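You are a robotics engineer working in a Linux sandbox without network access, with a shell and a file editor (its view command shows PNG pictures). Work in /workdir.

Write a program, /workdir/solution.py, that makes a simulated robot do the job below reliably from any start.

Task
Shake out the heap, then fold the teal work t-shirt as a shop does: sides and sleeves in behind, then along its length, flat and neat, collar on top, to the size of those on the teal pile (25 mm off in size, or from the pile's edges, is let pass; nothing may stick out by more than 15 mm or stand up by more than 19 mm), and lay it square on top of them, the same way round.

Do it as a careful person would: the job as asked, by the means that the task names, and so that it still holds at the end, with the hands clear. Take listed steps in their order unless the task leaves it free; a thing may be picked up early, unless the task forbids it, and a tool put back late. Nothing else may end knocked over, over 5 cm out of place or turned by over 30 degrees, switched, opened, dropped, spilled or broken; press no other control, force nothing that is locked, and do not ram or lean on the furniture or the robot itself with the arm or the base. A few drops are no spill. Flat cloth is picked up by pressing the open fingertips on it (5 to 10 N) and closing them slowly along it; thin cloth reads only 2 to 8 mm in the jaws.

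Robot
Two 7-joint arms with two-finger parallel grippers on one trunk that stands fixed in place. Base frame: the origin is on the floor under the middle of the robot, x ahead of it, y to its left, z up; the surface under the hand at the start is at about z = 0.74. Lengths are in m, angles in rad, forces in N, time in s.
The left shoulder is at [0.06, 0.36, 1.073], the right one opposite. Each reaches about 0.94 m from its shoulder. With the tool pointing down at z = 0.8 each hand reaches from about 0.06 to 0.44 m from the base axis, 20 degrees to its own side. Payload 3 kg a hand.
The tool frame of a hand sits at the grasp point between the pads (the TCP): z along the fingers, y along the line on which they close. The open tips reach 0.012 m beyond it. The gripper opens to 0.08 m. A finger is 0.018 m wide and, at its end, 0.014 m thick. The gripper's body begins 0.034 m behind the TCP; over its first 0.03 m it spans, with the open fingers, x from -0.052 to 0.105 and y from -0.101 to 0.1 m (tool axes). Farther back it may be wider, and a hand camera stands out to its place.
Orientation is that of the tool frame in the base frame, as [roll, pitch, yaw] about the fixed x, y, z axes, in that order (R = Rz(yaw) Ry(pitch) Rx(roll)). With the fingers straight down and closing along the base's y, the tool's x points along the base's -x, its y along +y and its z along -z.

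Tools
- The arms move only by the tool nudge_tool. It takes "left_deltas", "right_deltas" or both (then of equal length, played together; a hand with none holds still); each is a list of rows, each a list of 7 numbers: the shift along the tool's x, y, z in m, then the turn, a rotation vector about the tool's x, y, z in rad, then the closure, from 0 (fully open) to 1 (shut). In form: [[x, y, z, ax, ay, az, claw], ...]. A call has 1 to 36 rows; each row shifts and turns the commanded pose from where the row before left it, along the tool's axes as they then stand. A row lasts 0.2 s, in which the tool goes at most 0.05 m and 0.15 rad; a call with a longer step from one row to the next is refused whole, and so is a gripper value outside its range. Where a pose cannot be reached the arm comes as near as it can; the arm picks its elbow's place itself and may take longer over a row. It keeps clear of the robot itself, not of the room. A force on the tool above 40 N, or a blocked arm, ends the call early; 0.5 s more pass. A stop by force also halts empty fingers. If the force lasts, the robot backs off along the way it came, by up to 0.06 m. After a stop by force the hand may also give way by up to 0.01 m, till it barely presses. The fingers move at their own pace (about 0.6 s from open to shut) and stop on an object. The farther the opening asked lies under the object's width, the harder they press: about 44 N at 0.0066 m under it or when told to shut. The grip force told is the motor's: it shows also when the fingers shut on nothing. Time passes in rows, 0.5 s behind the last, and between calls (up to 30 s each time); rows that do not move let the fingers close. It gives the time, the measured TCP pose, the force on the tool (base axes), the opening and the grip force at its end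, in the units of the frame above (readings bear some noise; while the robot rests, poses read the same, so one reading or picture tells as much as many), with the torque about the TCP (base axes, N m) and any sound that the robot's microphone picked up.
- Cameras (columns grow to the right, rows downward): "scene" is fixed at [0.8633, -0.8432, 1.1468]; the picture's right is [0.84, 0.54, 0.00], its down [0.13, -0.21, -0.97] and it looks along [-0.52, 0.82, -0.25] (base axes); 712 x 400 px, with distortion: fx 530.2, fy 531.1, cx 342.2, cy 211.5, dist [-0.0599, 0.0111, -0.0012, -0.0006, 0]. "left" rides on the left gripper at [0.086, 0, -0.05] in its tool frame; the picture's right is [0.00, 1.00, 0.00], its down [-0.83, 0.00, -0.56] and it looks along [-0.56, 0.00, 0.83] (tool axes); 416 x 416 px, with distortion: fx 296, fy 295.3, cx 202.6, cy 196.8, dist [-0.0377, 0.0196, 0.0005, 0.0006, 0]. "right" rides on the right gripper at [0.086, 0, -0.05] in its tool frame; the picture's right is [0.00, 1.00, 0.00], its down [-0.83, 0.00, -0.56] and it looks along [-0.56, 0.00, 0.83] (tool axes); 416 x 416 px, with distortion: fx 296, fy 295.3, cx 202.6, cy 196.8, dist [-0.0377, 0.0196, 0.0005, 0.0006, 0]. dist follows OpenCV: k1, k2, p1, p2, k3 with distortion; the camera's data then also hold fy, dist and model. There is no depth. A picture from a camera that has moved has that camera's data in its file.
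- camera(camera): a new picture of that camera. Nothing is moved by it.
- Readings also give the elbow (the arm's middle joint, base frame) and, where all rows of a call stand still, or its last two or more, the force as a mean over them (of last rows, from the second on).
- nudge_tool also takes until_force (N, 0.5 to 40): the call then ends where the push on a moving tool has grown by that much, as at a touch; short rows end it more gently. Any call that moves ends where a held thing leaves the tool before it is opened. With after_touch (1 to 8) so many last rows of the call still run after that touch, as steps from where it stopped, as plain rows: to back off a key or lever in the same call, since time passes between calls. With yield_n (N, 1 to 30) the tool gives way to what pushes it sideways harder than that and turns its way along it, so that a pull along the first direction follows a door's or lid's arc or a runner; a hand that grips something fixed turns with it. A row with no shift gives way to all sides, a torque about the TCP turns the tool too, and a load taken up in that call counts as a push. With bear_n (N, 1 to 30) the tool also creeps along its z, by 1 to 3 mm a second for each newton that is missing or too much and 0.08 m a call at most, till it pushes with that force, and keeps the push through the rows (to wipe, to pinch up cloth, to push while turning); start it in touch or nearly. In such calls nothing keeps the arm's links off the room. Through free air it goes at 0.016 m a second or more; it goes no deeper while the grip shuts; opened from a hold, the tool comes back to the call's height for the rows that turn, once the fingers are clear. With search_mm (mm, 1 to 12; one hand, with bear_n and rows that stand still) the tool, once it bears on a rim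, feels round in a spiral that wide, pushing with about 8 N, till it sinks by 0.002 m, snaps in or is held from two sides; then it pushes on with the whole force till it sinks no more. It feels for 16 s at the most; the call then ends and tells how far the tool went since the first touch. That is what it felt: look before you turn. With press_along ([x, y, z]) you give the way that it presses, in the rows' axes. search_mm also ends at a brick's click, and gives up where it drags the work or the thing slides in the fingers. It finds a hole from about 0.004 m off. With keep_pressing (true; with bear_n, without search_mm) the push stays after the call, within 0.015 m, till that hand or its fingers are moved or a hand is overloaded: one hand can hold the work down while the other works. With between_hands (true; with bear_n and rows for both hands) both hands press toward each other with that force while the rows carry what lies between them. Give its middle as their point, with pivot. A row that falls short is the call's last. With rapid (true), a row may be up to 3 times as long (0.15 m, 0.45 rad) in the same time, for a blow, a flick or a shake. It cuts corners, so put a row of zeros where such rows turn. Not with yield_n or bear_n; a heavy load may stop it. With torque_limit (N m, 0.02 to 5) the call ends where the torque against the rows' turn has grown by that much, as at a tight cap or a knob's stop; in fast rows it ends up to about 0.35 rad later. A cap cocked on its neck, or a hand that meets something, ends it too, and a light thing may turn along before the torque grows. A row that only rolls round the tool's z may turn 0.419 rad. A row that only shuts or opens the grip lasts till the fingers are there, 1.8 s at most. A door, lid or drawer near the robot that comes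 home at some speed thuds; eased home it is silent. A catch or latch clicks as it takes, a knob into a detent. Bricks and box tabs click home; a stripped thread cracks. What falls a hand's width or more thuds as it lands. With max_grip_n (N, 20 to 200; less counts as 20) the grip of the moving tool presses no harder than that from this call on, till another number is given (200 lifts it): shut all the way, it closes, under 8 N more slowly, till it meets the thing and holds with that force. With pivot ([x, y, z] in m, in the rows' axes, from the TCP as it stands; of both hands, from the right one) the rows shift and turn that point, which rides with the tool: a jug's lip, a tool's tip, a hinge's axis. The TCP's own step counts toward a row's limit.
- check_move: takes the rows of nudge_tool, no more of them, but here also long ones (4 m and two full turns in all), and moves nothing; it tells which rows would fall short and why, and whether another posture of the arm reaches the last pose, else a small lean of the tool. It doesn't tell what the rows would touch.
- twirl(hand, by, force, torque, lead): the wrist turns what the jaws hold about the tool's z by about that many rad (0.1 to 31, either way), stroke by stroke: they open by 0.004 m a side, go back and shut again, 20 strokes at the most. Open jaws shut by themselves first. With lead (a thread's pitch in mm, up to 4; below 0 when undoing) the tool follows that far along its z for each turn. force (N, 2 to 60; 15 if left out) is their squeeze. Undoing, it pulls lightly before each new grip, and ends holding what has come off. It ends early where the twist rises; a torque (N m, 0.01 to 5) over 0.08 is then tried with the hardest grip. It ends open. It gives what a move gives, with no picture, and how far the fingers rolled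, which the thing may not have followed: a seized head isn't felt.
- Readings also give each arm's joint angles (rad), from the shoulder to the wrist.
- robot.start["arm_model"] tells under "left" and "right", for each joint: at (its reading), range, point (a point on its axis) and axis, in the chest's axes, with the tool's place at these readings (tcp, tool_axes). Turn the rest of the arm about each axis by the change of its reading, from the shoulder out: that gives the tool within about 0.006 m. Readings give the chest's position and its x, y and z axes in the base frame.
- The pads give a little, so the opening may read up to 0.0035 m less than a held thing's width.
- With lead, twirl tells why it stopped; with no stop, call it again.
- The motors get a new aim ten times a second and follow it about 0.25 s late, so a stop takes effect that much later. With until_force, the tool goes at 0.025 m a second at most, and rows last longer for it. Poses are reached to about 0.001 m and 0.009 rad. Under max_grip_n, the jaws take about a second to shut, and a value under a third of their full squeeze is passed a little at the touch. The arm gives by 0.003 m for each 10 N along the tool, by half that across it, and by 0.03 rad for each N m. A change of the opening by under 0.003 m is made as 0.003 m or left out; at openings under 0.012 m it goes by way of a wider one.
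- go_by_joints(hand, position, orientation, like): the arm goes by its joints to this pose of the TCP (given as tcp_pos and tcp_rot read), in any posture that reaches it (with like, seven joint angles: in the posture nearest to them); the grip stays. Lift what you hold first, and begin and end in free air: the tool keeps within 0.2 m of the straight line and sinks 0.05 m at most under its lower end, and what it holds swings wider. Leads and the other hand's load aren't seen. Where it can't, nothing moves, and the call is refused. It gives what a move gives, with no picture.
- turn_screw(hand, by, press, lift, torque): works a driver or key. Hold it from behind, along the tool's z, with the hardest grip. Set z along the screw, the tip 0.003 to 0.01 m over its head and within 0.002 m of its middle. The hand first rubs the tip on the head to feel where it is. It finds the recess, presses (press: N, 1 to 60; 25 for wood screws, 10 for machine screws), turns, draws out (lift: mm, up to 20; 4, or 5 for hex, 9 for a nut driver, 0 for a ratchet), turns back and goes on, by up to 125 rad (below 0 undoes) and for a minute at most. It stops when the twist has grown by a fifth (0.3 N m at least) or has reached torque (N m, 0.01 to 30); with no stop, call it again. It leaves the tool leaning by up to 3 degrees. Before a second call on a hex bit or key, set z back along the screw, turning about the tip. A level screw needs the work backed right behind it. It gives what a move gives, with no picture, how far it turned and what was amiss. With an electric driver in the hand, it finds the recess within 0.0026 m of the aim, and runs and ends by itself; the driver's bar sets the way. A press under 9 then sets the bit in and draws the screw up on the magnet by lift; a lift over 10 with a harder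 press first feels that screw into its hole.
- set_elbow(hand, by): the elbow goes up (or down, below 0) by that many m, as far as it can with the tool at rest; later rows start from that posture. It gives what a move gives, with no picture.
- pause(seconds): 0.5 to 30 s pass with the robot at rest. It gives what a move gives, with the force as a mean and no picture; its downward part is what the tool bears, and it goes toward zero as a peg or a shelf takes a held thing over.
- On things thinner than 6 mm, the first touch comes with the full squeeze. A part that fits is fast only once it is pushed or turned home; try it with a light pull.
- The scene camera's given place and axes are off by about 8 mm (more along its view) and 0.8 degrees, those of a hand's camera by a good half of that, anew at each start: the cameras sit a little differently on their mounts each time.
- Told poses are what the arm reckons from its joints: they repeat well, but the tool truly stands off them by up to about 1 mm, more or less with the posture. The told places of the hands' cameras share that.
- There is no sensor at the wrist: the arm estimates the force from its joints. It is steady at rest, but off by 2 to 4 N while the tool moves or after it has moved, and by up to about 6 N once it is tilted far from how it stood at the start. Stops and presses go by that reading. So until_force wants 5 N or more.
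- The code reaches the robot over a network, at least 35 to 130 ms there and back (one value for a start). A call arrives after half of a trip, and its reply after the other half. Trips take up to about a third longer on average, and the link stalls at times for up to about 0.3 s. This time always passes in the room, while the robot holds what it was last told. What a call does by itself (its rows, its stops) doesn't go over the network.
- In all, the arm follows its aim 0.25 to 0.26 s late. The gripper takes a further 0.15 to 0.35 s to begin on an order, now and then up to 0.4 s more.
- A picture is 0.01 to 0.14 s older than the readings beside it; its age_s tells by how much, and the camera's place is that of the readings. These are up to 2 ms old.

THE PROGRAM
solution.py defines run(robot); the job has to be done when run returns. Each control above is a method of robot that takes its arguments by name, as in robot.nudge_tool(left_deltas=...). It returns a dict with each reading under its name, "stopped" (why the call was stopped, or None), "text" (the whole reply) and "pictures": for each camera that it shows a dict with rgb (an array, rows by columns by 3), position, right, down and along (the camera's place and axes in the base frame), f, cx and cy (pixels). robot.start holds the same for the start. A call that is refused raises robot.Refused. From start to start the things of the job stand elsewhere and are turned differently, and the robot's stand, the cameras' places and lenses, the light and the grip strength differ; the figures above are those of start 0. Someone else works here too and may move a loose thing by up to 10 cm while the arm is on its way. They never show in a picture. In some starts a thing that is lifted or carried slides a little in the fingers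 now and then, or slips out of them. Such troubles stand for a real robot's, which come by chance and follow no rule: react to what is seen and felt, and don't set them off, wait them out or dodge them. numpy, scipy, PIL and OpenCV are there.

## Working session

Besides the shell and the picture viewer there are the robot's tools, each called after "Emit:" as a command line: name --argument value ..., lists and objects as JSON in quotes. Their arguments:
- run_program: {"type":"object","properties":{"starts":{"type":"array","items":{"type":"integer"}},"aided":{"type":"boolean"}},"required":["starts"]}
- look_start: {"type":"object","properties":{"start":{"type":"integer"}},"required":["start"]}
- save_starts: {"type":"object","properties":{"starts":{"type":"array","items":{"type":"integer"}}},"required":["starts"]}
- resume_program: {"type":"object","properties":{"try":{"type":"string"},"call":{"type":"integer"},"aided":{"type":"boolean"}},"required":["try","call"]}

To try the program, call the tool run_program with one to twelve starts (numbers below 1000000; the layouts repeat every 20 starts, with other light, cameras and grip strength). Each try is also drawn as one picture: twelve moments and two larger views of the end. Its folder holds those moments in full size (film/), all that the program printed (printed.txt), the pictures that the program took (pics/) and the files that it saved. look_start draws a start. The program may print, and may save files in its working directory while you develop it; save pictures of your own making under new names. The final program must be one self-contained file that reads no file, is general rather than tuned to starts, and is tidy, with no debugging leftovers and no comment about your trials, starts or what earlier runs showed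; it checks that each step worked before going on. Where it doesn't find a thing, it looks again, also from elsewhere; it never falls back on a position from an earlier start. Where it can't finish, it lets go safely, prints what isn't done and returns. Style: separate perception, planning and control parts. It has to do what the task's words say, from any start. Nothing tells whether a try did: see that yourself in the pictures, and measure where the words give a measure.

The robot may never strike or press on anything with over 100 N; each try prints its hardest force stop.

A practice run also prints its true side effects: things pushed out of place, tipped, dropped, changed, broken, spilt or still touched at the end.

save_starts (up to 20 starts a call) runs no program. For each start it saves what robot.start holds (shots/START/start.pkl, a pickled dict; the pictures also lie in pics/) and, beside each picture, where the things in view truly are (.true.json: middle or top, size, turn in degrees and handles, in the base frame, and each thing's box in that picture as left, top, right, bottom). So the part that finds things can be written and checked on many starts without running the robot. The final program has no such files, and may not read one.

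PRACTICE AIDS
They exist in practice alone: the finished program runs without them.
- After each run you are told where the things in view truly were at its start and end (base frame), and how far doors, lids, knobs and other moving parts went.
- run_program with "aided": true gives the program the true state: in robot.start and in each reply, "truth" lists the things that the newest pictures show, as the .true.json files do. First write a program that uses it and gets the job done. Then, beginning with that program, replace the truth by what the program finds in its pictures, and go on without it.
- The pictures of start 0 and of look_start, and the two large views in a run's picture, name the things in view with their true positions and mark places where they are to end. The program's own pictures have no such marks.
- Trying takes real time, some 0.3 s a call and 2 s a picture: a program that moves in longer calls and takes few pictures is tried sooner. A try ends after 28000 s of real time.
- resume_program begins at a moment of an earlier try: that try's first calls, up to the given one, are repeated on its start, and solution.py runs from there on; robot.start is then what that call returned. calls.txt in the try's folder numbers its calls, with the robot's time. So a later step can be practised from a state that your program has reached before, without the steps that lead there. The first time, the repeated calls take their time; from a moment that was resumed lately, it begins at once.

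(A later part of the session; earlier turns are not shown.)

```bash
cd /workdir; cat src/5_job.py | head -430
```

```text
# ------------------------------------------------------------------- the job

FOLDING_PLACE = Frame((0.25, -0.138), rad(7))
MIDDLE_Y = -0.12
DIAGONAL = 0.65
SIDE_SLACK = 0.055
LENGTH_SLACK = 0.04
SWING_ROWS = 7
TOLERANCE_SHARES = (0.8, 0.8, 0.8, 0.9, 0.9, 1, 1, 1)


def require(condition, complaint):
    if not condition:
        raise Trouble(complaint)


class Job:
    def __init__(self, robot):
        self.arms = Arms(robot)
        self.views = []
        self.pile = None
        self.home = None
        self.fetched = False
        self.face_down = False
        self.last_lobe = vec(0, 0)

    # Looking

    def calibrate(self):
        """Find how each hand camera sits on its mount, from four views of the table."""
        views = {hand: [] for hand in HANDS}
        for eye, target, yaw in [((0.35, 0.18, 1.15), (0.5, 0.2), 40), ((0.62, 0.2, 1.2), (0.5, 0.2), -160),
                                 ((0.5, 0.3, 1.25), (0.52, 0.1), -70), ((0.38, 0.22, 1.4), (0.55, 0.12), 0)]:
            self.arms.go({hand: camera_pose(hand, vec(eye[0], MIDDLE_Y + SIDE[hand] * eye[1], eye[2]),
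                                            vec(target[0], MIDDLE_Y + SIDE[hand] * target[1], TABLE),
                                            SIDE[hand] * rad(yaw)) for hand in HANDS})
            for hand in HANDS:
                views[hand].append(self.arms.look(hand))
        self.arms.mounts = {hand: calibrate(views[hand]) for hand in HANDS}
        dbg('mounts', mounts=self.arms.mounts)  #DEV

    def survey(self):
        """Look down with both cameras, from elsewhere if need be; finds the pile and returns the shirt's patch."""
        arms = self.arms
        for dx, dy in ((0, 0), (0.08, -0.15), (-0.05, 0.15)):
            arms.go({"left": camera_pose("left", vec(0.40 + dx, 0.02 + dy, 1.42), vec(0.64 + dx, dy - 0.08, TABLE), 0),
                     "right": camera_pose("right", vec(0.40 + dx, dy - 0.42, 1.42), vec(0.62 + dx, dy - 0.44, TABLE), 0)})
            for hand in HANDS:
                arms.unwind(hand)
            self.views = views = [arms.look(hand) for hand in HANDS]
            self.pile = track_pile(views[1], self.pile) if self.pile else find_pile(views[1])
            if self.pile and find_shirt(views, self.pile):
                return self.shirt_in(views)
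        raise Trouble("the shirt or the pile is not in sight")

    def look_at_pile(self, v=0.0, u=0.0, z=1.3):
        """A view of the pile from a place over it."""
        pile = self.pile
        self.arms.go({"left": pose("left", vec(0.4, 0.1, 1.25)),
                      "right": camera_pose("right", vec(*pile.point(v, u), z), vec(*pile.origin, PILE_TOP), pile.turn)}, slack=0.1)
        return self.arms.look("right")

    def measure_pile(self):
        """Take the pile's size from straight above, where its sides do not show."""
        self.survey()
        self.pile = find_pile(self.look_at_pile(-0.06)) or self.pile
        dbg('pile size', self.pile.origin, np.degrees(self.pile.turn), self.pile.length, self.pile.width)  #DEV

    def shirt_in(self, views):
        shirt = find_shirt(views, self.pile)
        require(shirt, "the shirt is not in sight")
        dbg('shirt', self.pile.origin, np.degrees(self.pile.turn), shirt.area, shirt=shirt.outline, pile=self.pile.corners())  #DEV
        return shirt

    def body(self, shirt, guess):
        body = fit_body(shirt, guess)
        dbg('body', body.origin, np.degrees(body.turn), body.length, body.width)  #DEV
        dbg('edges', [[round(edge_at(shirt, body, v, side) * 1000) for v in np.arange(-0.575, 0, 0.05)] for side in (1, -1)])  #DEV
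        return body

    # Moving both hands

    def pair(self, x, z, apart):
        """Both hands side by side, with the cloth between them."""
        return {hand: pose(hand, vec(x, MIDDLE_Y + SIDE[hand] * apart / 2, z), 0) for hand in HANDS}

    def raised(self):
        return {hand: shifted(self.arms.here(hand), dz=0.15 * (self.arms.place(hand)[2] < 0.85)) for hand in HANDS}

    def carry(self, pairs, **options):
        self.arms.go({hand: [pair[hand] for pair in pairs] for hand in HANDS}, **options)

    def tighten(self, most):
        """Move the hands apart till the cloth is taut; returns how far apart they should stay."""
        arms = self.arms
        way = unit(arms.place("left") - arms.place("right"))
        arms.go({hand: shifted(arms.here(hand), *(SIDE[hand] * most / 2 * way)) for hand in HANDS},
                slack=1, until_force=5)
        arms.check_grip(HANDS)
        apart = norm(arms.place("left") - arms.place("right")) - 0.012
        dbg('apart', apart)  #DEV
        return apart

    def put_down(self):
        """Lower cloth that hangs from a hand onto the middle of the table, open both hands and raise them."""
        arms = self.arms
        with contextlib.suppress(Trouble):
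            if any(arms.holds(hand) and arms.place(hand)[2] > TABLE + 0.25 for hand in HANDS):
                self.carry([self.raised(), self.pair(0.55, 1.3, 0.3), self.pair(0.55, TABLE + 0.12, 0.3)])
        with contextlib.suppress(Trouble):
            arms.let_go([hand for hand in HANDS if arms.holds(hand) or arms.place(hand)[2] < 1.0], 0.15)

    # Opening the heap

    def pinch_tip(self, hand, shirt, tip):
        inward = shirt.inward(tip)
        dbg('tip', hand, tip, inward, marks=[tip])  #DEV
        require(can_pinch(hand, tip + 0.02 * inward, self.pile), f"the {hand} hand cannot get at the shirt's tip")
        self.arms.pinch({hand: pinch_pose(hand, tip + 0.02 * inward, inward)}, tip + 0.1 * inward)

    def take_lobe(self, shirt):
        """Pinch the part that sticks out most; returns the hand that holds it."""
        for place in shirt.lobes():
            for hand in ("right", "left"):
                if can_pinch(hand, place + 0.02 * shirt.inward(place), self.pile) and norm(place - self.last_lobe) > 0.03:
                    self.last_lobe = place
                    self.pinch_tip(hand, shirt, place)
                    return hand
        raise Trouble("the shirt is out of reach")

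    def hang(self, hand, over):
        """Lift the shirt clear of the table; returns the length that hangs down."""
        arms, other = self.arms, OTHER[hand]
        grip = vec(0.52, MIDDLE_Y - 0.02, 1.6)
        watch = camera_pose(other, vec(0.36, grip[1] + 0.62 * SIDE[other], 1.05), vec(*grip[:2], 1.05))
        arms.go({hand: [pose(hand, vec(*over, max(arms.place(hand)[2], 1.0))), pose(hand, grip, lean=rad(80))],
                 other: [shifted(arms.here(other), dz=0.1 * (arms.place(other)[2] < 1.1)), watch]}, calm=SWING_ROWS)
        arms.check_grip([hand])
        length = hanging_length(arms.look(other), self.pile, arms.place(hand))
        dbg('length', hand, length)  #DEV
        require(length > 0.15, "the shirt does not hang from the hand")
        return length

    def take_lowest(self, hand, length):
        """Trail the lowest tip onto the table and pinch it with the other hand."""
        arms, other = self.arms, OTHER[hand]
        way = vec(0, SIDE[hand])
        spot = vec(0.55, MIDDLE_Y) - 0.1 * way
        touch = pose(hand, vec(*spot, TABLE + length + 0.02))
        trailed = pose(hand, vec(*(spot + 0.38 * way), TABLE + max(length - 0.2, 0.15)))
        watch = camera_pose(other, vec(*(spot - 0.1 * way), 1.2), vec(*(spot + 0.07 * way), TABLE), angle(way))
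        arms.go({hand: [touch, trailed], other: [arms.here(other), watch]}, calm=SWING_ROWS)
        shirt = self.shirt_in([arms.look(other)])
        self.pinch_tip(other, shirt, shirt.tip(-way))

    def lay_diagonal(self, keeper, length):
        """Trail the shirt out on the table from both hands; one keeps its hold, the other looks."""
        arms, free, apart = self.arms, OTHER[keeper], min(length - 0.08, 0.66)
        self.carry([self.raised(), self.pair(0.78, 1.24, apart)], calm=6)
        arms.check_grip(HANDS)
        self.carry([self.pair(0.78, 1.18, apart), self.pair(0.40, 0.94, apart), self.pair(0.36, 0.84, apart - 0.02)])
        arms.let_go([free])
        arms.go({free: camera_pose(free, vec(0.45, MIDDLE_Y + SIDE[free] * 0.15, 1.35), vec(0.6, MIDDLE_Y, TABLE), 0)})
        return arms.look(free)

    def take_sleeves(self, shirt):
        """Work round the shirt from tip to tip till each hand holds the sleeve that lays it face down.

        Hung by a sleeve, its lowest tip is the far corner of the hem. Trailed out by these two,
        it shows its collar, and the other sleeve lies farthest off."""
        arms, hand, over = self.arms, self.take_lobe(shirt), shirt.middle
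        for _ in range(6):
            length, other = self.hang(hand, over), OTHER[hand]
            self.take_lowest(hand, length)
            if length < DIAGONAL:
                over = (arms.place("left") + arms.place("right"))[:2] / 2
                arms.go({hand: pose(hand, vec(*arms.place(hand)[:2], TABLE + 0.1))})
                arms.let_go([hand])
                hand = other
                continue
            view = self.lay_diagonal(hand, length)
            shirt = self.shirt_in([view])
            collar = find_collar(shirt)
            hem_side = "left" if collar and collar.along[1] > 0 else "right"
            front = collar and shows_front(view, collar, TABLE + 0.003)
            far = shirt.tip(unit(vec(1, SIDE[hem_side] * (0.6 if collar else 0.3))))
            dbg('diagonal', hand, bool(collar), front, hem_side)  #DEV
            if front and hem_side == other:
                return self.pinch_tip(other, shirt, far)
            arms.let_go([hand])
            hand, over = hem_side if front else "right", shirt.middle
            arms.go({OTHER[hand]: pose(OTHER[hand], vec(0.42, SIDE[OTHER[hand]] * 0.4, 1.15))})
            arms.unwind(OTHER[hand])
            self.pinch_tip(hand, shirt, far)
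        raise Trouble("the shirt does not open")

    def show_hem(self):
        """Hold the shirt by its sleeves and trail its hem out on the table."""
        self.carry([self.raised(), self.pair(0.62, 1.32, 0.57)])
        apart = self.tighten(0.14)
        self.carry([self.pair(0.86, 1.3, apart)], calm=6)
        self.carry([self.pair(0.86, 1.23, apart), self.pair(0.42, 1.0, apart), self.pair(0.35, 0.84, apart - 0.05)])
        self.arms.let_go(HANDS)

    def shake_and_lay(self, corners):
        """Take both hem corners, shake the shirt out and lay it with its collar toward the robot."""
        arms, place = self.arms, FOLDING_PLACE
        across = unit(corners["left"] - corners["right"])
        down = -perp(across)
        grips = {hand: corners[hand] - 0.018 * down - 0.015 * SIDE[hand] * across for hand in HANDS}
        dbg('hem', corners, marks=list(corners.values()))  #DEV
        arms.pinch({hand: pinch_pose(hand, grips[hand], across, angle(down) - SIDE[hand] * np.pi) for hand in HANDS},
                   (grips["left"] + grips["right"]) / 2 - 0.2 * down)

        def held(v, z, apart, u=0.0):
            return {hand: sheet_pose(hand, vec(*place.point(v, u + SIDE[hand] * apart / 2), z),
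                                     place.turn + np.pi, place.along) for hand in HANDS}

        self.carry([self.raised(), held(0.2, 1.42, norm(grips["left"] - grips["right"]) - 0.03)], calm=SWING_ROWS)
        apart = self.tighten(0.1)
        flicks = [held(0.2, z, apart) for z in (1.5, 1.5, 1.39, 1.39) * 2 + (1.42,)]
        arms.play({hand: [shifted(f[hand], closure=1) for f in flicks] for hand in HANDS}, rapid=True)
        arms.check_grip(HANDS)
        self.carry([held(-0.04, 1.42, apart, 0.02)], calm=SWING_ROWS)
        self.carry([held(v, z, apart, u) for v, z, u in np.linspace((-0.04, TABLE + 0.46, 0.02), (V['hem'], TABLE + 0.04, 0), 8)])
        arms.check_grip(HANDS)
        arms.let_go(HANDS)

    def open_out(self):
        shirt = self.survey()
        if not (self.face_down and find_hem(shirt)):
            self.face_down = False
            self.take_sleeves(shirt)
            self.show_hem()
            shirt = self.survey()
        corners = find_hem(shirt)
        require(corners, "the hem does not lie out")
        self.face_down = True
        self.shake_and_lay(corners)

    # Folding

    def fold_side(self, hand, shirt, body, hinges):
        """Turn one side in: its own hand takes the hem corner, the other reaches under for the sleeve."""
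        arms, side, other = self.arms, SIDE[hand], OTHER[hand]
        holds = {other: sleeve_end(shirt, body, side, other), hand: (-0.028, edge_at(shirt, body, -0.03, side) - V['inset'])}
        grips = {h: body.point(v, side * u) for h, (v, u) in holds.items()}
        landings = {h: within_reach(h, body.point(v, side * (2 * hinges(v) - u + (SIDE_SLACK if h == hand else V['sleeve'])))) for h, (v, u) in holds.items()}
        dbg('grips', holds, marks=[*grips.values(), *landings.values()])  #DEV
        clear = pose(hand, vec(0.7, grips[hand][1], 1.25), body.turn + np.pi)
        arms.go({hand: clear, other: low_pose(other, vec(0.45, MIDDLE_Y, 1.0), 30)})
        arms.unwind(other)
        arms.pinch({other: low_pose(other, vec(*grips[other], TABLE + 0.012), 30)}, body.point(-0.5, 0), NARROW_OPENING)
        lifted = low_pose(other, vec(*(grips[other] - 0.01 * side * body.across), TABLE + 0.05))
        arms.go({other: [shifted(arms.here(other), dz=0.03), lifted]})
        arms.pinch({hand: pinch_pose(hand, grips[hand], body.across, body.turn + np.pi)}, body.point(-0.2, 0), NARROW_OPENING)
        yaw = arms.here(hand)[3]
        arms.go({hand: [upright_pose(hand, p, yaw) for p in fold_arc(grips[hand], landings[hand], 0.7, 0.02, 0.032)],
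                 other: [low_pose(other, p) for p in fold_arc(grips[other], landings[other], 0.6, 0.045, 0.04)]}, step=0.04)
        arms.check_grip(HANDS)
        arms.wipe_off(HANDS, -0.025 * side * body.across)
        arms.go({hand: clear})

    def fold_sides(self):
        def half(v):
            return self.pile.width / 2 - V['half'] - V['taper'] * (1 + v / 0.56)

        shirt = self.survey()
        body = self.body(shirt, FOLDING_PLACE)
        require(find_hem(shirt) and HEM[0] < body.width < HEM[1], "the shirt does not lie flat")
        self.face_down = not shows_front(self.views[0], Frame(body.point(-SHIRT_LENGTH, 0), body.turn), TABLE + 0.004)
        require(self.face_down, "the shirt lies face up")
        self.fold_side("right", shirt, body, half)
        shirt = self.survey()
        body = self.body(shirt, body)
        dbg('check right', [round(1000 * (edge_at(shirt, body, v, -1))) for v in np.arange(-0.55, 0, 0.05)])  #DEV
        self.fold_side("left", shirt, body, lambda v: 2 * half(v) - edge_at(shirt, body, np.clip(v, -0.5, -0.05), -1))

    def fold_length(self):
        """Bring the hem over to the shoulders; returns the frame of the shoulders' half."""
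        arms, shirt = self.arms, self.survey()
        strip = self.body(shirt, FOLDING_PLACE)
        require(abs(strip.width - self.pile.width) < 0.06, "the sides are not folded in")
        fold = self.pile.length + 0.01 - SHIRT_LENGTH
        holds = {hand: SIDE[hand] * (edge_at(shirt, strip, -0.08, SIDE[hand]) - 0.025) for hand in HANDS}
        level = farthest_pinch(strip, holds)
        require(level, "the hem is out of reach")
        dbg('length fold', fold, level)  #DEV
        arms.pinch(carrying_poses(strip, level, holds, TABLE + 0.012), strip.point(level, 0))
        upper = upper_half(shirt, strip)
        landing = vec(*strip.coords(upper.point(2 * fold - level + LENGTH_SLACK, 0)))
        dbg('landing', landing, np.degrees(upper.turn - strip.turn))  #DEV
        self.carry([carrying_poses(strip, v, {hand: holds[hand] + u for hand in HANDS}, z)
                    for v, u, z in fold_arc(vec(level, 0), landing, 0.6, 0.017, 0.05)], step=0.04)
        arms.check_grip(HANDS)
        arms.let_go(HANDS)
        return upper

    # Stacking

    def push_board(self, goal, side):
        """Slide the board with the right hand's open fingertips against one long edge."""
        arms, strokes = self.arms, push_strokes(self.pile, goal, side)
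        dbg('push', self.pile.origin, np.degrees(self.pile.turn), goal.origin, np.degrees(goal.turn), [(t[1].origin, np.degrees(t[1].turn)) for t in strokes])  #DEV

        def against(frame, z, back=0.0):
            return pushing_pose(frame, back, z, side > 0)

        start = strokes[0][0][0]
        arms.go({"right": against(start, 1.0, 0.035)})
        arms.unwind("right")
        for back in (0.035, 0.07):
            arms.go({"right": [against(start, z, back) for z in (TABLE + 0.1, TABLE + 0.04)]}, slack=0.015)
            arms.sink("right", TABLE + 0.018)
            arms.touch_down(["right"])
            z = arms.place("right")[2] + 0.0032
            if z < TABLE + 0.025:
                break
        require(z < TABLE + 0.025, "the fingers do not get down beside the board")
        for track, pushed in strokes:
            arms.go({"right": against(track[0], z, 0.02)}, step=0.03)
            approach = [against(track[0], z, back) for back in np.arange(0.016, 0, -0.004)]
            arms.go({"right": approach + [against(frame, z) for frame in track] + [against(track[-1], z, 0.02)]}, step=0.012, slack=0.012)
            require(arms.place("right")[2] < z + 0.003, "the fingers ride up on the board")
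            self.pile = pushed
        arms.go({"right": [against(track[-1], z + 0.01, 0.03), against(track[-1], 1.0, 0.03)]})

    def fetch_board(self):
        """Slide the pile to where both hands reach it; returns the shirt's patch beside it."""
        shirt = self.survey()
        self.home, self.fetched, goal = self.home or self.pile, True, place_beside(shirt, self.pile)
        self.push_board(goal, -1)
        shirt = self.survey()
        require(norm(self.pile.origin - goal.origin) < 0.05, "the pile did not come along")
        return shirt

    def return_board(self):
        """Slide the pile back to where it stood."""
        for _ in range(3):
            if self.home.coords(self.pile.origin)[1] < 0.025:
                break
            with self.guarded():
                self.push_board(self.home, 1)
            self.pile = track_pile(self.look_at_pile(-0.06), self.pile)
        dbg('returned', 1000 * vec(*self.home.coords(self.pile.origin)), np.degrees(self.pile.turn - self.home.turn))  #DEV
        self.fetched = False

    def turn_onto_pile(self, packet):
        """Lifted by its fold and laid the other way, collar first, the packet comes to lie face up."""
        arms, pile = self.arms, self.pile
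        holds = packet_holds(packet, pile)
        dbg('packet', packet.origin, np.degrees(packet.turn), packet.length, packet.width, holds)  #DEV
        arms.pinch(carrying_poses(packet, -V['deep'], holds, TABLE + 0.014), packet.point(-0.2, 0), NARROW_OPENING)
        lift = [carrying_poses(packet, v, holds, TABLE + up) for v, up in ((-0.01, 0.1), (0, 0.27), (0.03, packet.length + 0.09))]
        taut = {hand: u + 0.002 * SIDE[hand] for hand, u in holds.items()}
        track = [carrying_poses(pile, v, taut, z) for v, z in laying_track(pile, packet.length)]
        self.carry(lift + track[:1], calm=SWING_ROWS)
        arms.check_grip(HANDS)
        self.carry(track[1:], step=0.03)
        arms.check_grip(HANDS)
        arms.let_go(HANDS)
        arms.go({"left": [shifted(arms.here("left"), 0.12, 0.08, 0.03), parked("left")]})
        arms.unwind("right")

    def inspect(self):
        """The relief of what lies on the pile."""
        places = ((0.05, 0.06, 1.24), (0.05, -0.06, 1.23), (-0.1, -0.1, 1.22), (-0.1, 0.1, 1.22), (-0.12, 0, 1.24))
        relief = Relief([self.look_at_pile(*place) for place in places], self.pile)
        self.arms.unwind("right")
        dbg('laid', [round(1000 * relief.edge(v, s)) for s in (1, -1) for v in (-0.14, 0, 0.12)], relief.area, pile=(self.pile.origin, self.pile.turn, self.pile.length, self.pile.width))  #DEV
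        return relief

    def pat(self, bumps):
        """Press bumps down with the right hand's fingertips."""
        arms, limits = self.arms, vec(self.pile.length, self.pile.width) / 2 - 0.012
        clear = PILE_TOP + max(bump[2] for bump in bumps) + 0.02
        dbg('pat', np.round(1000 * np.array(bumps)).astype(int).tolist())  #DEV
        for bump in sorted(bumps, key=angle):
            above = pile_pose(self.pile, *np.clip(bump[:2], -limits, limits), clear, PAT_OPENING)
            lifted = shifted(arms.here("right"), dz=max(0, clear - arms.place("right")[2]))
            arms.go({"right": [lifted, lifted, above]})
            arms.sink("right", PILE_TOP + 0.025)
        arms.go({"right": shifted(arms.here("right"), dz=0.1)})

    def smooth(self, share):
        """Pat the laid shirt flat; returns what is still amiss with it."""
        relief = self.inspect()
        require(relief.area > 0.05, "the shirt does not lie on the pile")
        for least in (0.007, 0.012):
            if relief.bumps(least):
                self.pat(relief.bumps(least)[:8])
                relief = self.inspect()
        return relief.faults(self.pile, share)

    def stack(self, strip, share):
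        """Put the folded shirt on the pile; returns what is amiss with it there."""
        packet = fit_packet(self.fetch_board(), strip)
        require(abs(packet.length - self.pile.length) < 0.04, "the shirt is not folded to length")
        self.turn_onto_pile(packet)
        return self.smooth(share)

    # Starting over

    def set_aside(self, hand):
        """Lift the shirt that a hand holds and trail it down out of the way of the board."""
        arms, other = self.arms, OTHER[hand]
        arms.go({hand: [shifted(arms.here(hand), dz=0.15), pose(hand, vec(0.56, arms.place(hand)[1], 1.5))],
                 other: pose(other, vec(0.4, 0.5 * SIDE[other], 1.2))}, calm=SWING_ROWS)
        arms.check_grip([hand])
        arms.go({hand: [pose(hand, vec(0.52, 0.05, 1.5)), pose(hand, vec(0.55, 0.03, TABLE + 0.08))]}, calm=SWING_ROWS)
        arms.let_go([hand], 0.2)
        self.face_down = False

    def clear_board(self):
        """Take the shirt off the pile and away from the board's edge, and slide the board back."""
        arms = self.arms
        for _ in range(4):
            with self.guarded():
                relief = self.inspect()
                if relief.area > 0.015:
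                    v, u, height = relief.core()
                    grip = pile_pose(self.pile, v, u, PILE_TOP + 0.6 * height + 0.008, KEEP)
                    arms.pinch({"right": grip}, self.pile.point(v + 0.1, u))
                    self.set_aside("right")
                    continue
                shirt = self.survey()
                v, u = self.pile.coords(shirt.points)
                if u[abs(v) < 0.2].min(initial=1) > self.pile.width / 2 + 0.07:
                    break
                self.set_aside(self.take_lobe(shirt))
```

```bash
cd /workdir; sed -n '430,480p' src/5_job.py; cat src/9_dev.py; cat src/3_plan.py
```

```text
                self.set_aside(self.take_lobe(shirt))
        self.return_board()

    @contextlib.contextmanager
    def guarded(self):
        """After a step that goes wrong, note why and let go safely."""
        try:
            yield
        except Trouble as trouble:
            print("Setback:", trouble)
            dbg('TROUBLE', trouble)  #DEV
            self.put_down()

    def attempt(self, share):
        """One go at the job; returns what is amiss after it, by that share of the tolerances."""
        with self.guarded():
            if self.fetched:
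                self.clear_board()
            self.open_out()
            self.fold_sides()
            return self.stack(self.fold_length(), share)
        return ["the shirt does not lie folded on the pile"]

    def finish(self):
        """Put the pile back and take the hands away; returns what is amiss with its place."""
        with self.guarded():
            if self.fetched:
                self.return_board()
            self.arms.go({hand: pose(hand, vec(0.42, 0.4 * SIDE[hand], 1.2)) for hand in HANDS})
        astray = self.home and norm(self.pile.origin - self.home.origin) > 0.05
        return ["the pile is not back in its place"] if astray else []


V = dict(inset=0.016, hem=0.61, sleeve=0.066, taper=0.015, dump=0.07, grip=0.06, half=0.001, deep=0.016)


def run(robot):
    job, faults = Job(robot), ["the shirt and the pile were not found"]
    with job.guarded():
        job.calibrate()
        job.measure_pile()
        for share in TOLERANCE_SHARES:
            faults = job.attempt(share)
            dbg('FAULTS', faults)  #DEV
            if not faults:
                break
    faults += job.finish()
    print("Not done: " + "; ".join(faults) if faults else "The shirt lies folded on the pile.")


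import pickle, sys, time
_log = open('log.txt', 'w')
np.set_printoptions(precision=3, suppress=True, linewidth=200)
_state = dict(n=0, t0=time.time(), k=0)
def _fmt(a):
    if isinstance(a, (float, np.floating)): return '%.3f' % a
    if isinstance(a, dict): return '{' + ', '.join(f'{k}: {_fmt(v)}' for k, v in a.items()) + '}'
    if isinstance(a, (list, tuple)): return '[' + ', '.join(map(_fmt, a)) + ']'
    return str(a)
def dbg(tag, *a, **data):
    print('  *', tag, *map(_fmt, a), file=_log, flush=True)
    if data:
        _state['k'] += 1
        pickle.dump(data, open(f"d{_state['n']:03d}_{_state['k']:02d}_{tag}.pkl", 'wb'))
class _Proxy:
    def __init__(s, r): s.r = r; s.start = r.start; s.Refused = r.Refused
    def __getattr__(s, name):
        def call(**kw):
            f = sys._getframe(1); names = []
            while f and len(names) < 2:
                if f.f_code.co_name not in ('send', 'play', 'go', 'look', '<listcomp>', '<dictcomp>'): names.append(f.f_code.co_name)
                f = f.f_back
            if _state.get('clock', 0) > _state.get('cap', 470): raise _Cap()
            rep = getattr(s.r, name)(**kw); _state['clock'] = rep.get('clock', _state.get('clock', 0)); _state['n'] += 1; n = _state['n']
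            if name == 'camera':
                c = kw['camera']; pic = dict(rep['pictures'][c]); pic['truth'] = rep.get('truth'); pic['hand'] = c
                if c in HANDS: pic['tcp'] = rep.get(c + '_tcp_pos'); pic['rot'] = rep.get(c + '_tcp_rot')
                pickle.dump(pic, open(f'p{n:03d}_{names[1] if names[0] == "look_at_pile" else names[0]}_{c}.pkl', 'wb'))
                t = [t for t in rep.get('truth') or [] if 'work' in t['name']]
                for q in rep.get('truth') or []:
                    if 'timber' not in q['name'] and names[0] in ('look_at_pile',) and 'inspect' not in names and c != 'scene': print('    TRUE', {k: q[k] for k in q if k not in ('box', 'handles')}, file=_log)
                print(f'#{n} camera {c}', *([] if not t else [{k: t[0][k] for k in ('own_corners', 'neck', 'top_z', 'lies_open')}]), file=_log, flush=True)
            elif name == 'check_move': pass
            else:
                hs = [h for h in HANDS if h + '_deltas' in kw or kw.get('hand') == h]
                print(f'#{n}', '<'.join(names), 't=%.1f real=%.0f' % (rep['clock'], time.time() - _state['t0']), rep.get('stopped') or '',
                      *[f"\n    {h[0]} p={np.array(rep[h+'_tcp_pos'])} F={rep[h+'_contact_force']} w={rep[h+'_gripper_width']} q={np.round(rep[h+'_joint angles'],1).tolist()}" for h in hs], file=_log, flush=True)
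                for l in rep['text'].splitlines():
                    if 'out of reach' in l or 'sound' in l or 'thud' in l: print('    NOTE', l, file=_log)
                if not rep['text'].startswith('clock'): print('    TEXT', rep['text'].split('clock:')[0].strip(), file=_log, flush=True)
            return rep
        return call
_run = run
def run(robot):
    _state['rng'] = np.random.default_rng(int(next(iter(robot.start['pictures'].values()))['rgb'].sum())) if robot.start.get('pictures') else np.random.default_rng(0)
    if 'vary' in globals(): vary(_state['rng']); dbg('variant', V)
    try: _run(_Proxy(robot))
    except _Cap: dbg('CAP')
class _Cap(Exception): pass
# ------------------------------------------------------------------ planning
# A pose is [x, y, z, yaw, lean_x, lean_y, closure]. With yaw 0 the jaws close along y and the
# camera is on the robot's side; lean is the way the fingers point off the vertical, times the angle.
# A closure of NaN leaves the jaws as they are.

DOWN = np.diag([-1.0, 1.0, -1.0])
CAMERA_PLACE = vec(0.086, 0, -0.05)
CAMERA_AXIS = vec(-0.561, 0, 0.828)
KEEP = np.nan
FINGER_HALF = 0.009
BOARD_RIM = 0.014
SHARPEST_BEND = 3.0
BESIDE = Frame((0.476, -0.44), rad(12))
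CARRY_LEAN = {"left": rad(35), "right": 0.0}
CARRY_SWING = {"left": 1.0, "right": 0.5}


def tool_axes(yaw, lean):
    tilt = Rotation.from_rotvec([lean[1], -lean[0], 0])
    return (tilt * Rotation.from_rotvec([0, 0, yaw])).as_matrix() @ DOWN


def yaw_and_lean(axes):
    lean = unit(axes[:2, 2]) * np.arccos(np.clip(-axes[2, 2], -1, 1))
    level = tool_axes(0, lean)
    return np.arctan2(-axes[:, 0] @ level[:, 1], axes[:, 0] @ level[:, 0]), lean


def azimuth(hand, place):
    return angle(np.asarray(place)[:2] - SHOULDER[hand][:2])


def middle_yaw(hand, place):
    """The yaw at which the wrist stands in the middle of its range."""
    return azimuth(hand, place) - SIDE[hand] * np.pi / 4


def stretch(hand, place, lean):
    """The distance from shoulder to wrist that a pose needs; the arm allows 0.719 m."""
    fingers = tool_axes(0, lean)[:, 2]
    flange = np.asarray(place) - 0.21 * fingers - SHOULDER[hand]
    along = flange @ fingers
    return np.hypot(along, norm(flange - along * fingers) - 0.088)


def easy_lean(hand, place, way=None, most=90, limit=0.68):
    """The least lean along a direction that keeps the elbow bent."""
    way = heading(azimuth(hand, place)) if way is None else way
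    tilts = rad(np.arange(0, most + 1.0, 2))
    needs = np.array([stretch(hand, place, tilt * way) for tilt in tilts])
    return tilts[np.argmax(needs <= max(limit, needs.min() + 0.004))] * way


def pose(hand, place, yaw=None, lean=None, closure=KEEP):
    yaw = azimuth(hand, place) if yaw is None else yaw
    lean = easy_lean(hand, place) if lean is None else lean
    if np.isscalar(lean):
        lean = lean * heading(azimuth(hand, place))
    middle = middle_yaw(hand, place)
    return vec(*place, middle + wrap(yaw - middle), *lean, closure)


def camera_pose(hand, eye, target, yaw=None):
    """The pose that puts a hand's camera at a place and aims it at a target."""
    sight = unit(target - eye)
    yaw = angle(sight) if yaw is None else yaw
    lean = least_squares(lambda lean: tool_axes(yaw, lean) @ CAMERA_AXIS - sight, [0, 0]).x
    return pose(hand, eye - tool_axes(yaw, lean) @ CAMERA_PLACE, yaw, lean, 0.0)


def parked(hand):
    """A hand on its own side, out of the other's way."""
    return pose(hand, vec(0.42, 0.4 * SIDE[hand], 1.2))


def shifted(start, dx=0.0, dy=0.0, dz=0.0, closure=None):
    moved = start + vec(dx, dy, dz, 0, 0, 0, 0)
    if closure is not None:
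        moved[6] = closure
    return moved


def turn_between(a, b):
    return Rotation.from_matrix(tool_axes(a[3], a[4:6]).T @ tool_axes(b[3], b[4:6])).magnitude()


def interpolate(starts, ways, step, turn):
    """One pose per row for each hand; the hands pass their way points together."""
    now, paths = dict(starts), {hand: [] for hand in ways}
    for k in range(max(map(len, ways.values()))):
        goals, count = {}, 1
        for hand, way in ways.items():
            goal = way[min(k, len(way) - 1)]
            goals[hand] = np.where(np.isnan(goal), now[hand], goal)
            marks = np.linspace(now[hand], goals[hand], 5)
            turned = sum(turn_between(a, b) for a, b in zip(marks, marks[1:]))
            count = max(count, int(np.ceil(max(norm(marks[-1, :3] - marks[0, :3]) / step, turned / turn))))
        for hand in ways:
            paths[hand] += list(np.linspace(now[hand], goals[hand], count + 1)[1:])
        now = goals
    return paths


def calmed(path, rows):
    """A path averaged over one swing of the hanging cloth, so that it leaves no swing behind."""
    padded = np.array([path[0]] * (rows - 1) + list(path) + [path[-1]] * (rows - 1))
    return [padded[k:k + rows].mean(0) for k in range(len(path) + rows - 1)]


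def to_rows(place, axes, path, scale=1):
    """Poses as steps in the tool's own axes."""
    rows = []
    for goal in path:
        shift = axes.T @ (goal[:3] - place)
        turn = Rotation.from_matrix(axes.T @ tool_axes(goal[3], goal[4:6])).as_rotvec()
        shift *= min(1, 0.0499 * scale / max(norm(shift), 1e-9))
        turn *= min(1, 0.1499 * scale / max(norm(turn), 1e-9))
        rows.append([*map(float, shift), *map(float, turn), float(np.clip(goal[6], 0, 1))])
        place, axes = place + axes @ shift, axes @ Rotation.from_rotvec(turn).as_matrix()
    return rows


def pinch_pose(hand, place, closing, near_yaw=None):
    """Fingertips on the cloth, closing along a direction, with the wrist in easy range.

    Far out the hand has to lean. It then closes across its reach with the camera on the high side,
    so that both fingertips and nothing else meet the table."""
    tcp = vec(*place, TABLE + 0.012)
    lean = easy_lean(hand, tcp, most=34, limit=0.70)
    if norm(lean) > rad(5):
        return pose(hand, tcp, azimuth(hand, place) + np.pi, lean)
    near_yaw = middle_yaw(hand, place) if near_yaw is None else near_yaw
    return pose(hand, tcp, near_yaw + wrap(angle(closing) + QUARTER - near_yaw, np.pi), 0)


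def can_pinch(hand, place, pile):
    """Within reach, on the table, and with room for the palm beside the pile."""
    column, row = np.clip(np.round(cells(place)).astype(int), 0, np.array(MAP_SHAPE[::-1]) - 1)
    return ON_TABLE[row, column] and pile.outside(place) > 0.1 and REACH[0] < norm(place - SHOULDER[hand][:2]) < REACH[1]


def within_reach(hand, place):
    """The nearest place on the table at which a hand can still let go of cloth."""
    offset = place - SHOULDER[hand][:2]
    return SHOULDER[hand][:2] + offset * min(1, (REACH[1] + 0.005) / norm(offset))


def sheet_pose(hand, place, yaw, forward):
    """A hand that holds up an edge: it leans only across that edge."""
    return pose(hand, place, yaw, easy_lean(hand, place, forward))


def upright_pose(hand, place, yaw):
    """A hand as upright as its reach allows."""
    return pose(hand, place, yaw, easy_lean(hand, place, most=60, limit=0.70))


def carrying_poses(frame, v, holds, z):
    """Both hands at the corners of the packet's fold.

    A turn within the hanging cloth would pleat it, so each keeps its lean along the fold. They swing about the fold
    as far as their reach needs; the right one less, which keeps its wrist off its stops."""
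    for swing in rad(np.arange(0, 76, 3)):
        poses = {}
        for hand, u in holds.items():
            leaning = tool_axes(frame.turn - SIDE[hand] * QUARTER, -SIDE[hand] * CARRY_LEAN[hand] * frame.across)
            yaw, lean = yaw_and_lean(tool_axes(0, CARRY_SWING[hand] * swing * frame.along) @ DOWN @ leaning)
            poses[hand] = pose(hand, vec(*frame.point(v, u), z), yaw, lean)
        if all(stretch(hand, p[:3], p[4:6]) < 0.712 for hand, p in poses.items()):
            break
    return poses


def farthest_pinch(strip, holds):
    """The level nearest to the hem at which both hands can pinch the strip's edges; None if too far from it."""
    for v in np.arange(-0.05, -0.12, -0.005):
        if all(stretch(hand, vec(*strip.point(v, u), TABLE + 0.012), -SIDE[hand] * CARRY_LEAN[hand] * strip.across) < 0.70
               for hand, u in holds.items()):
            return v
    return None


def low_pose(hand, place, most=50):
    """A hand that reaches across under the other arm: the farther out, the flatter."""
    far = norm(place[:2] - SHOULDER[hand][:2])
    return pose(hand, place, azimuth(hand, place) + np.pi, rad(np.clip(110 * (far - 0.35), 0, most)))


def fold_arc(grip, landing, rise, first, last):
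    """Places on a flattened half circle from a grip to its landing, at two heights over the table."""
    return [vec(*(grip + (landing - grip) * (1 - np.cos(t)) / 2),
                TABLE + first + (last - first) * t / np.pi + rise * norm(landing - grip) / 2 * np.sin(t))
            for t in np.linspace(0, np.pi, 9)[1:]]


def place_beside(shirt, pile):
    """Where both hands reach the pile: as close to the folded shirt as its board allows."""
    v, u = BESIDE.coords(shirt.points)
    edge = u[abs(v) < pile.length / 2 + 0.02].min(initial=0.3)
    return Frame(BESIDE.point(0, min(edge - pile.width / 2 - BOARD_RIM - 0.02, 0.02)), BESIDE.turn)


def push_strokes(pile, goal, side):
    """Two strokes that push the board by one long edge: the fingertips' frames, and where each leaves the pile.

    The board only runs square to the pushed edge, so it is steered along two arcs,
    each pushed off its middle by what the bend needs."""
    travel = goal.origin - pile.origin
    first, last, length = pile.turn - side * QUARTER, goal.turn - side * QUARTER, norm(travel) / 2
    between = first + wrap(2 * angle(travel) - (first + last) / 2 - first)
    between = np.clip(between, max(first, last) - SHARPEST_BEND * length, min(first, last) + SHARPEST_BEND * length)
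    start, strokes = pile.origin, []
    for a, b in ((first, between), (between, last)):
        bend = (b - a) / length
        offset = -np.clip(0.024 * bend * (1 + 0.08 * bend ** 2), -0.11, 0.11)
        middles = [Frame(start + t * length * heading(a + t * (b - a) / 2), a + t * (b - a)) for t in np.linspace(0, 1, 5)]
        start = middles[-1].origin
        strokes.append(([Frame(m.point(-pile.width / 2 - BOARD_RIM - FINGER_HALF, offset), m.turn) for m in middles],
                        pile.moved_to(Frame(start, b + side * QUARTER))))
    return strokes


def pushing_pose(frame, back, z, flat):
    """The open right hand at the board's edge: nearly upright, or flat so that its palm stays off the shirt on top."""
    yaw, lean, lead = (frame.turn + np.pi, rad(49), 0.008) if flat else (frame.turn, rad(9), 0.0)
    return pose("right", vec(*frame.point(lead - back, 0), z), yaw, lean * frame.along, 0.0)


def laying_track(pile, length):
    """Places (v, z) of the fold while a hanging packet is laid on the pile.

    Its ends are let down behind the pile and drawn up over the far edge, which combs them flat."""
    near, far = -pile.length / 2 + 0.022, pile.length / 2
    low = TABLE + length - V['dump']
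    return [(far + 0.055, TABLE + length + 0.08), (far + 0.055, TABLE + length + 0.01), (far + 0.01, low),
            (far - 0.75 * (low - PILE_TOP), PILE_TOP + 0.08), (near + 0.03, PILE_TOP + 0.055), (near, PILE_TOP + 0.038)]


def packet_holds(packet, pile):
    """How far to each side the hands pinch the fold.

    Held well inside its edges the flaps stay shut; the left hand goes as far in as its reach over the pile allows."""
    for inset in np.linspace(V['grip'], 0.02, 9):
        holds = {"left": packet.width / 2 - inset, "right": V['grip'] - packet.width / 2}
        poses = [carrying_poses(pile, v, holds, z)["left"] for v, z in laying_track(pile, packet.length)]
        if all(stretch("left", p[:3], p[4:6]) < 0.719 for p in poses):
            break
    return holds


def pile_pose(pile, v, u, z, closure):
    """The right hand over the pile; close to its own base it leans back, which spares the elbow."""
    place = pile.point(v, u)
    lean = -4.4 * max(0.0, 0.36 - norm(place - SHOULDER["right"][:2]))
    return pose("right", vec(*place, z), None, lean, closure)
```

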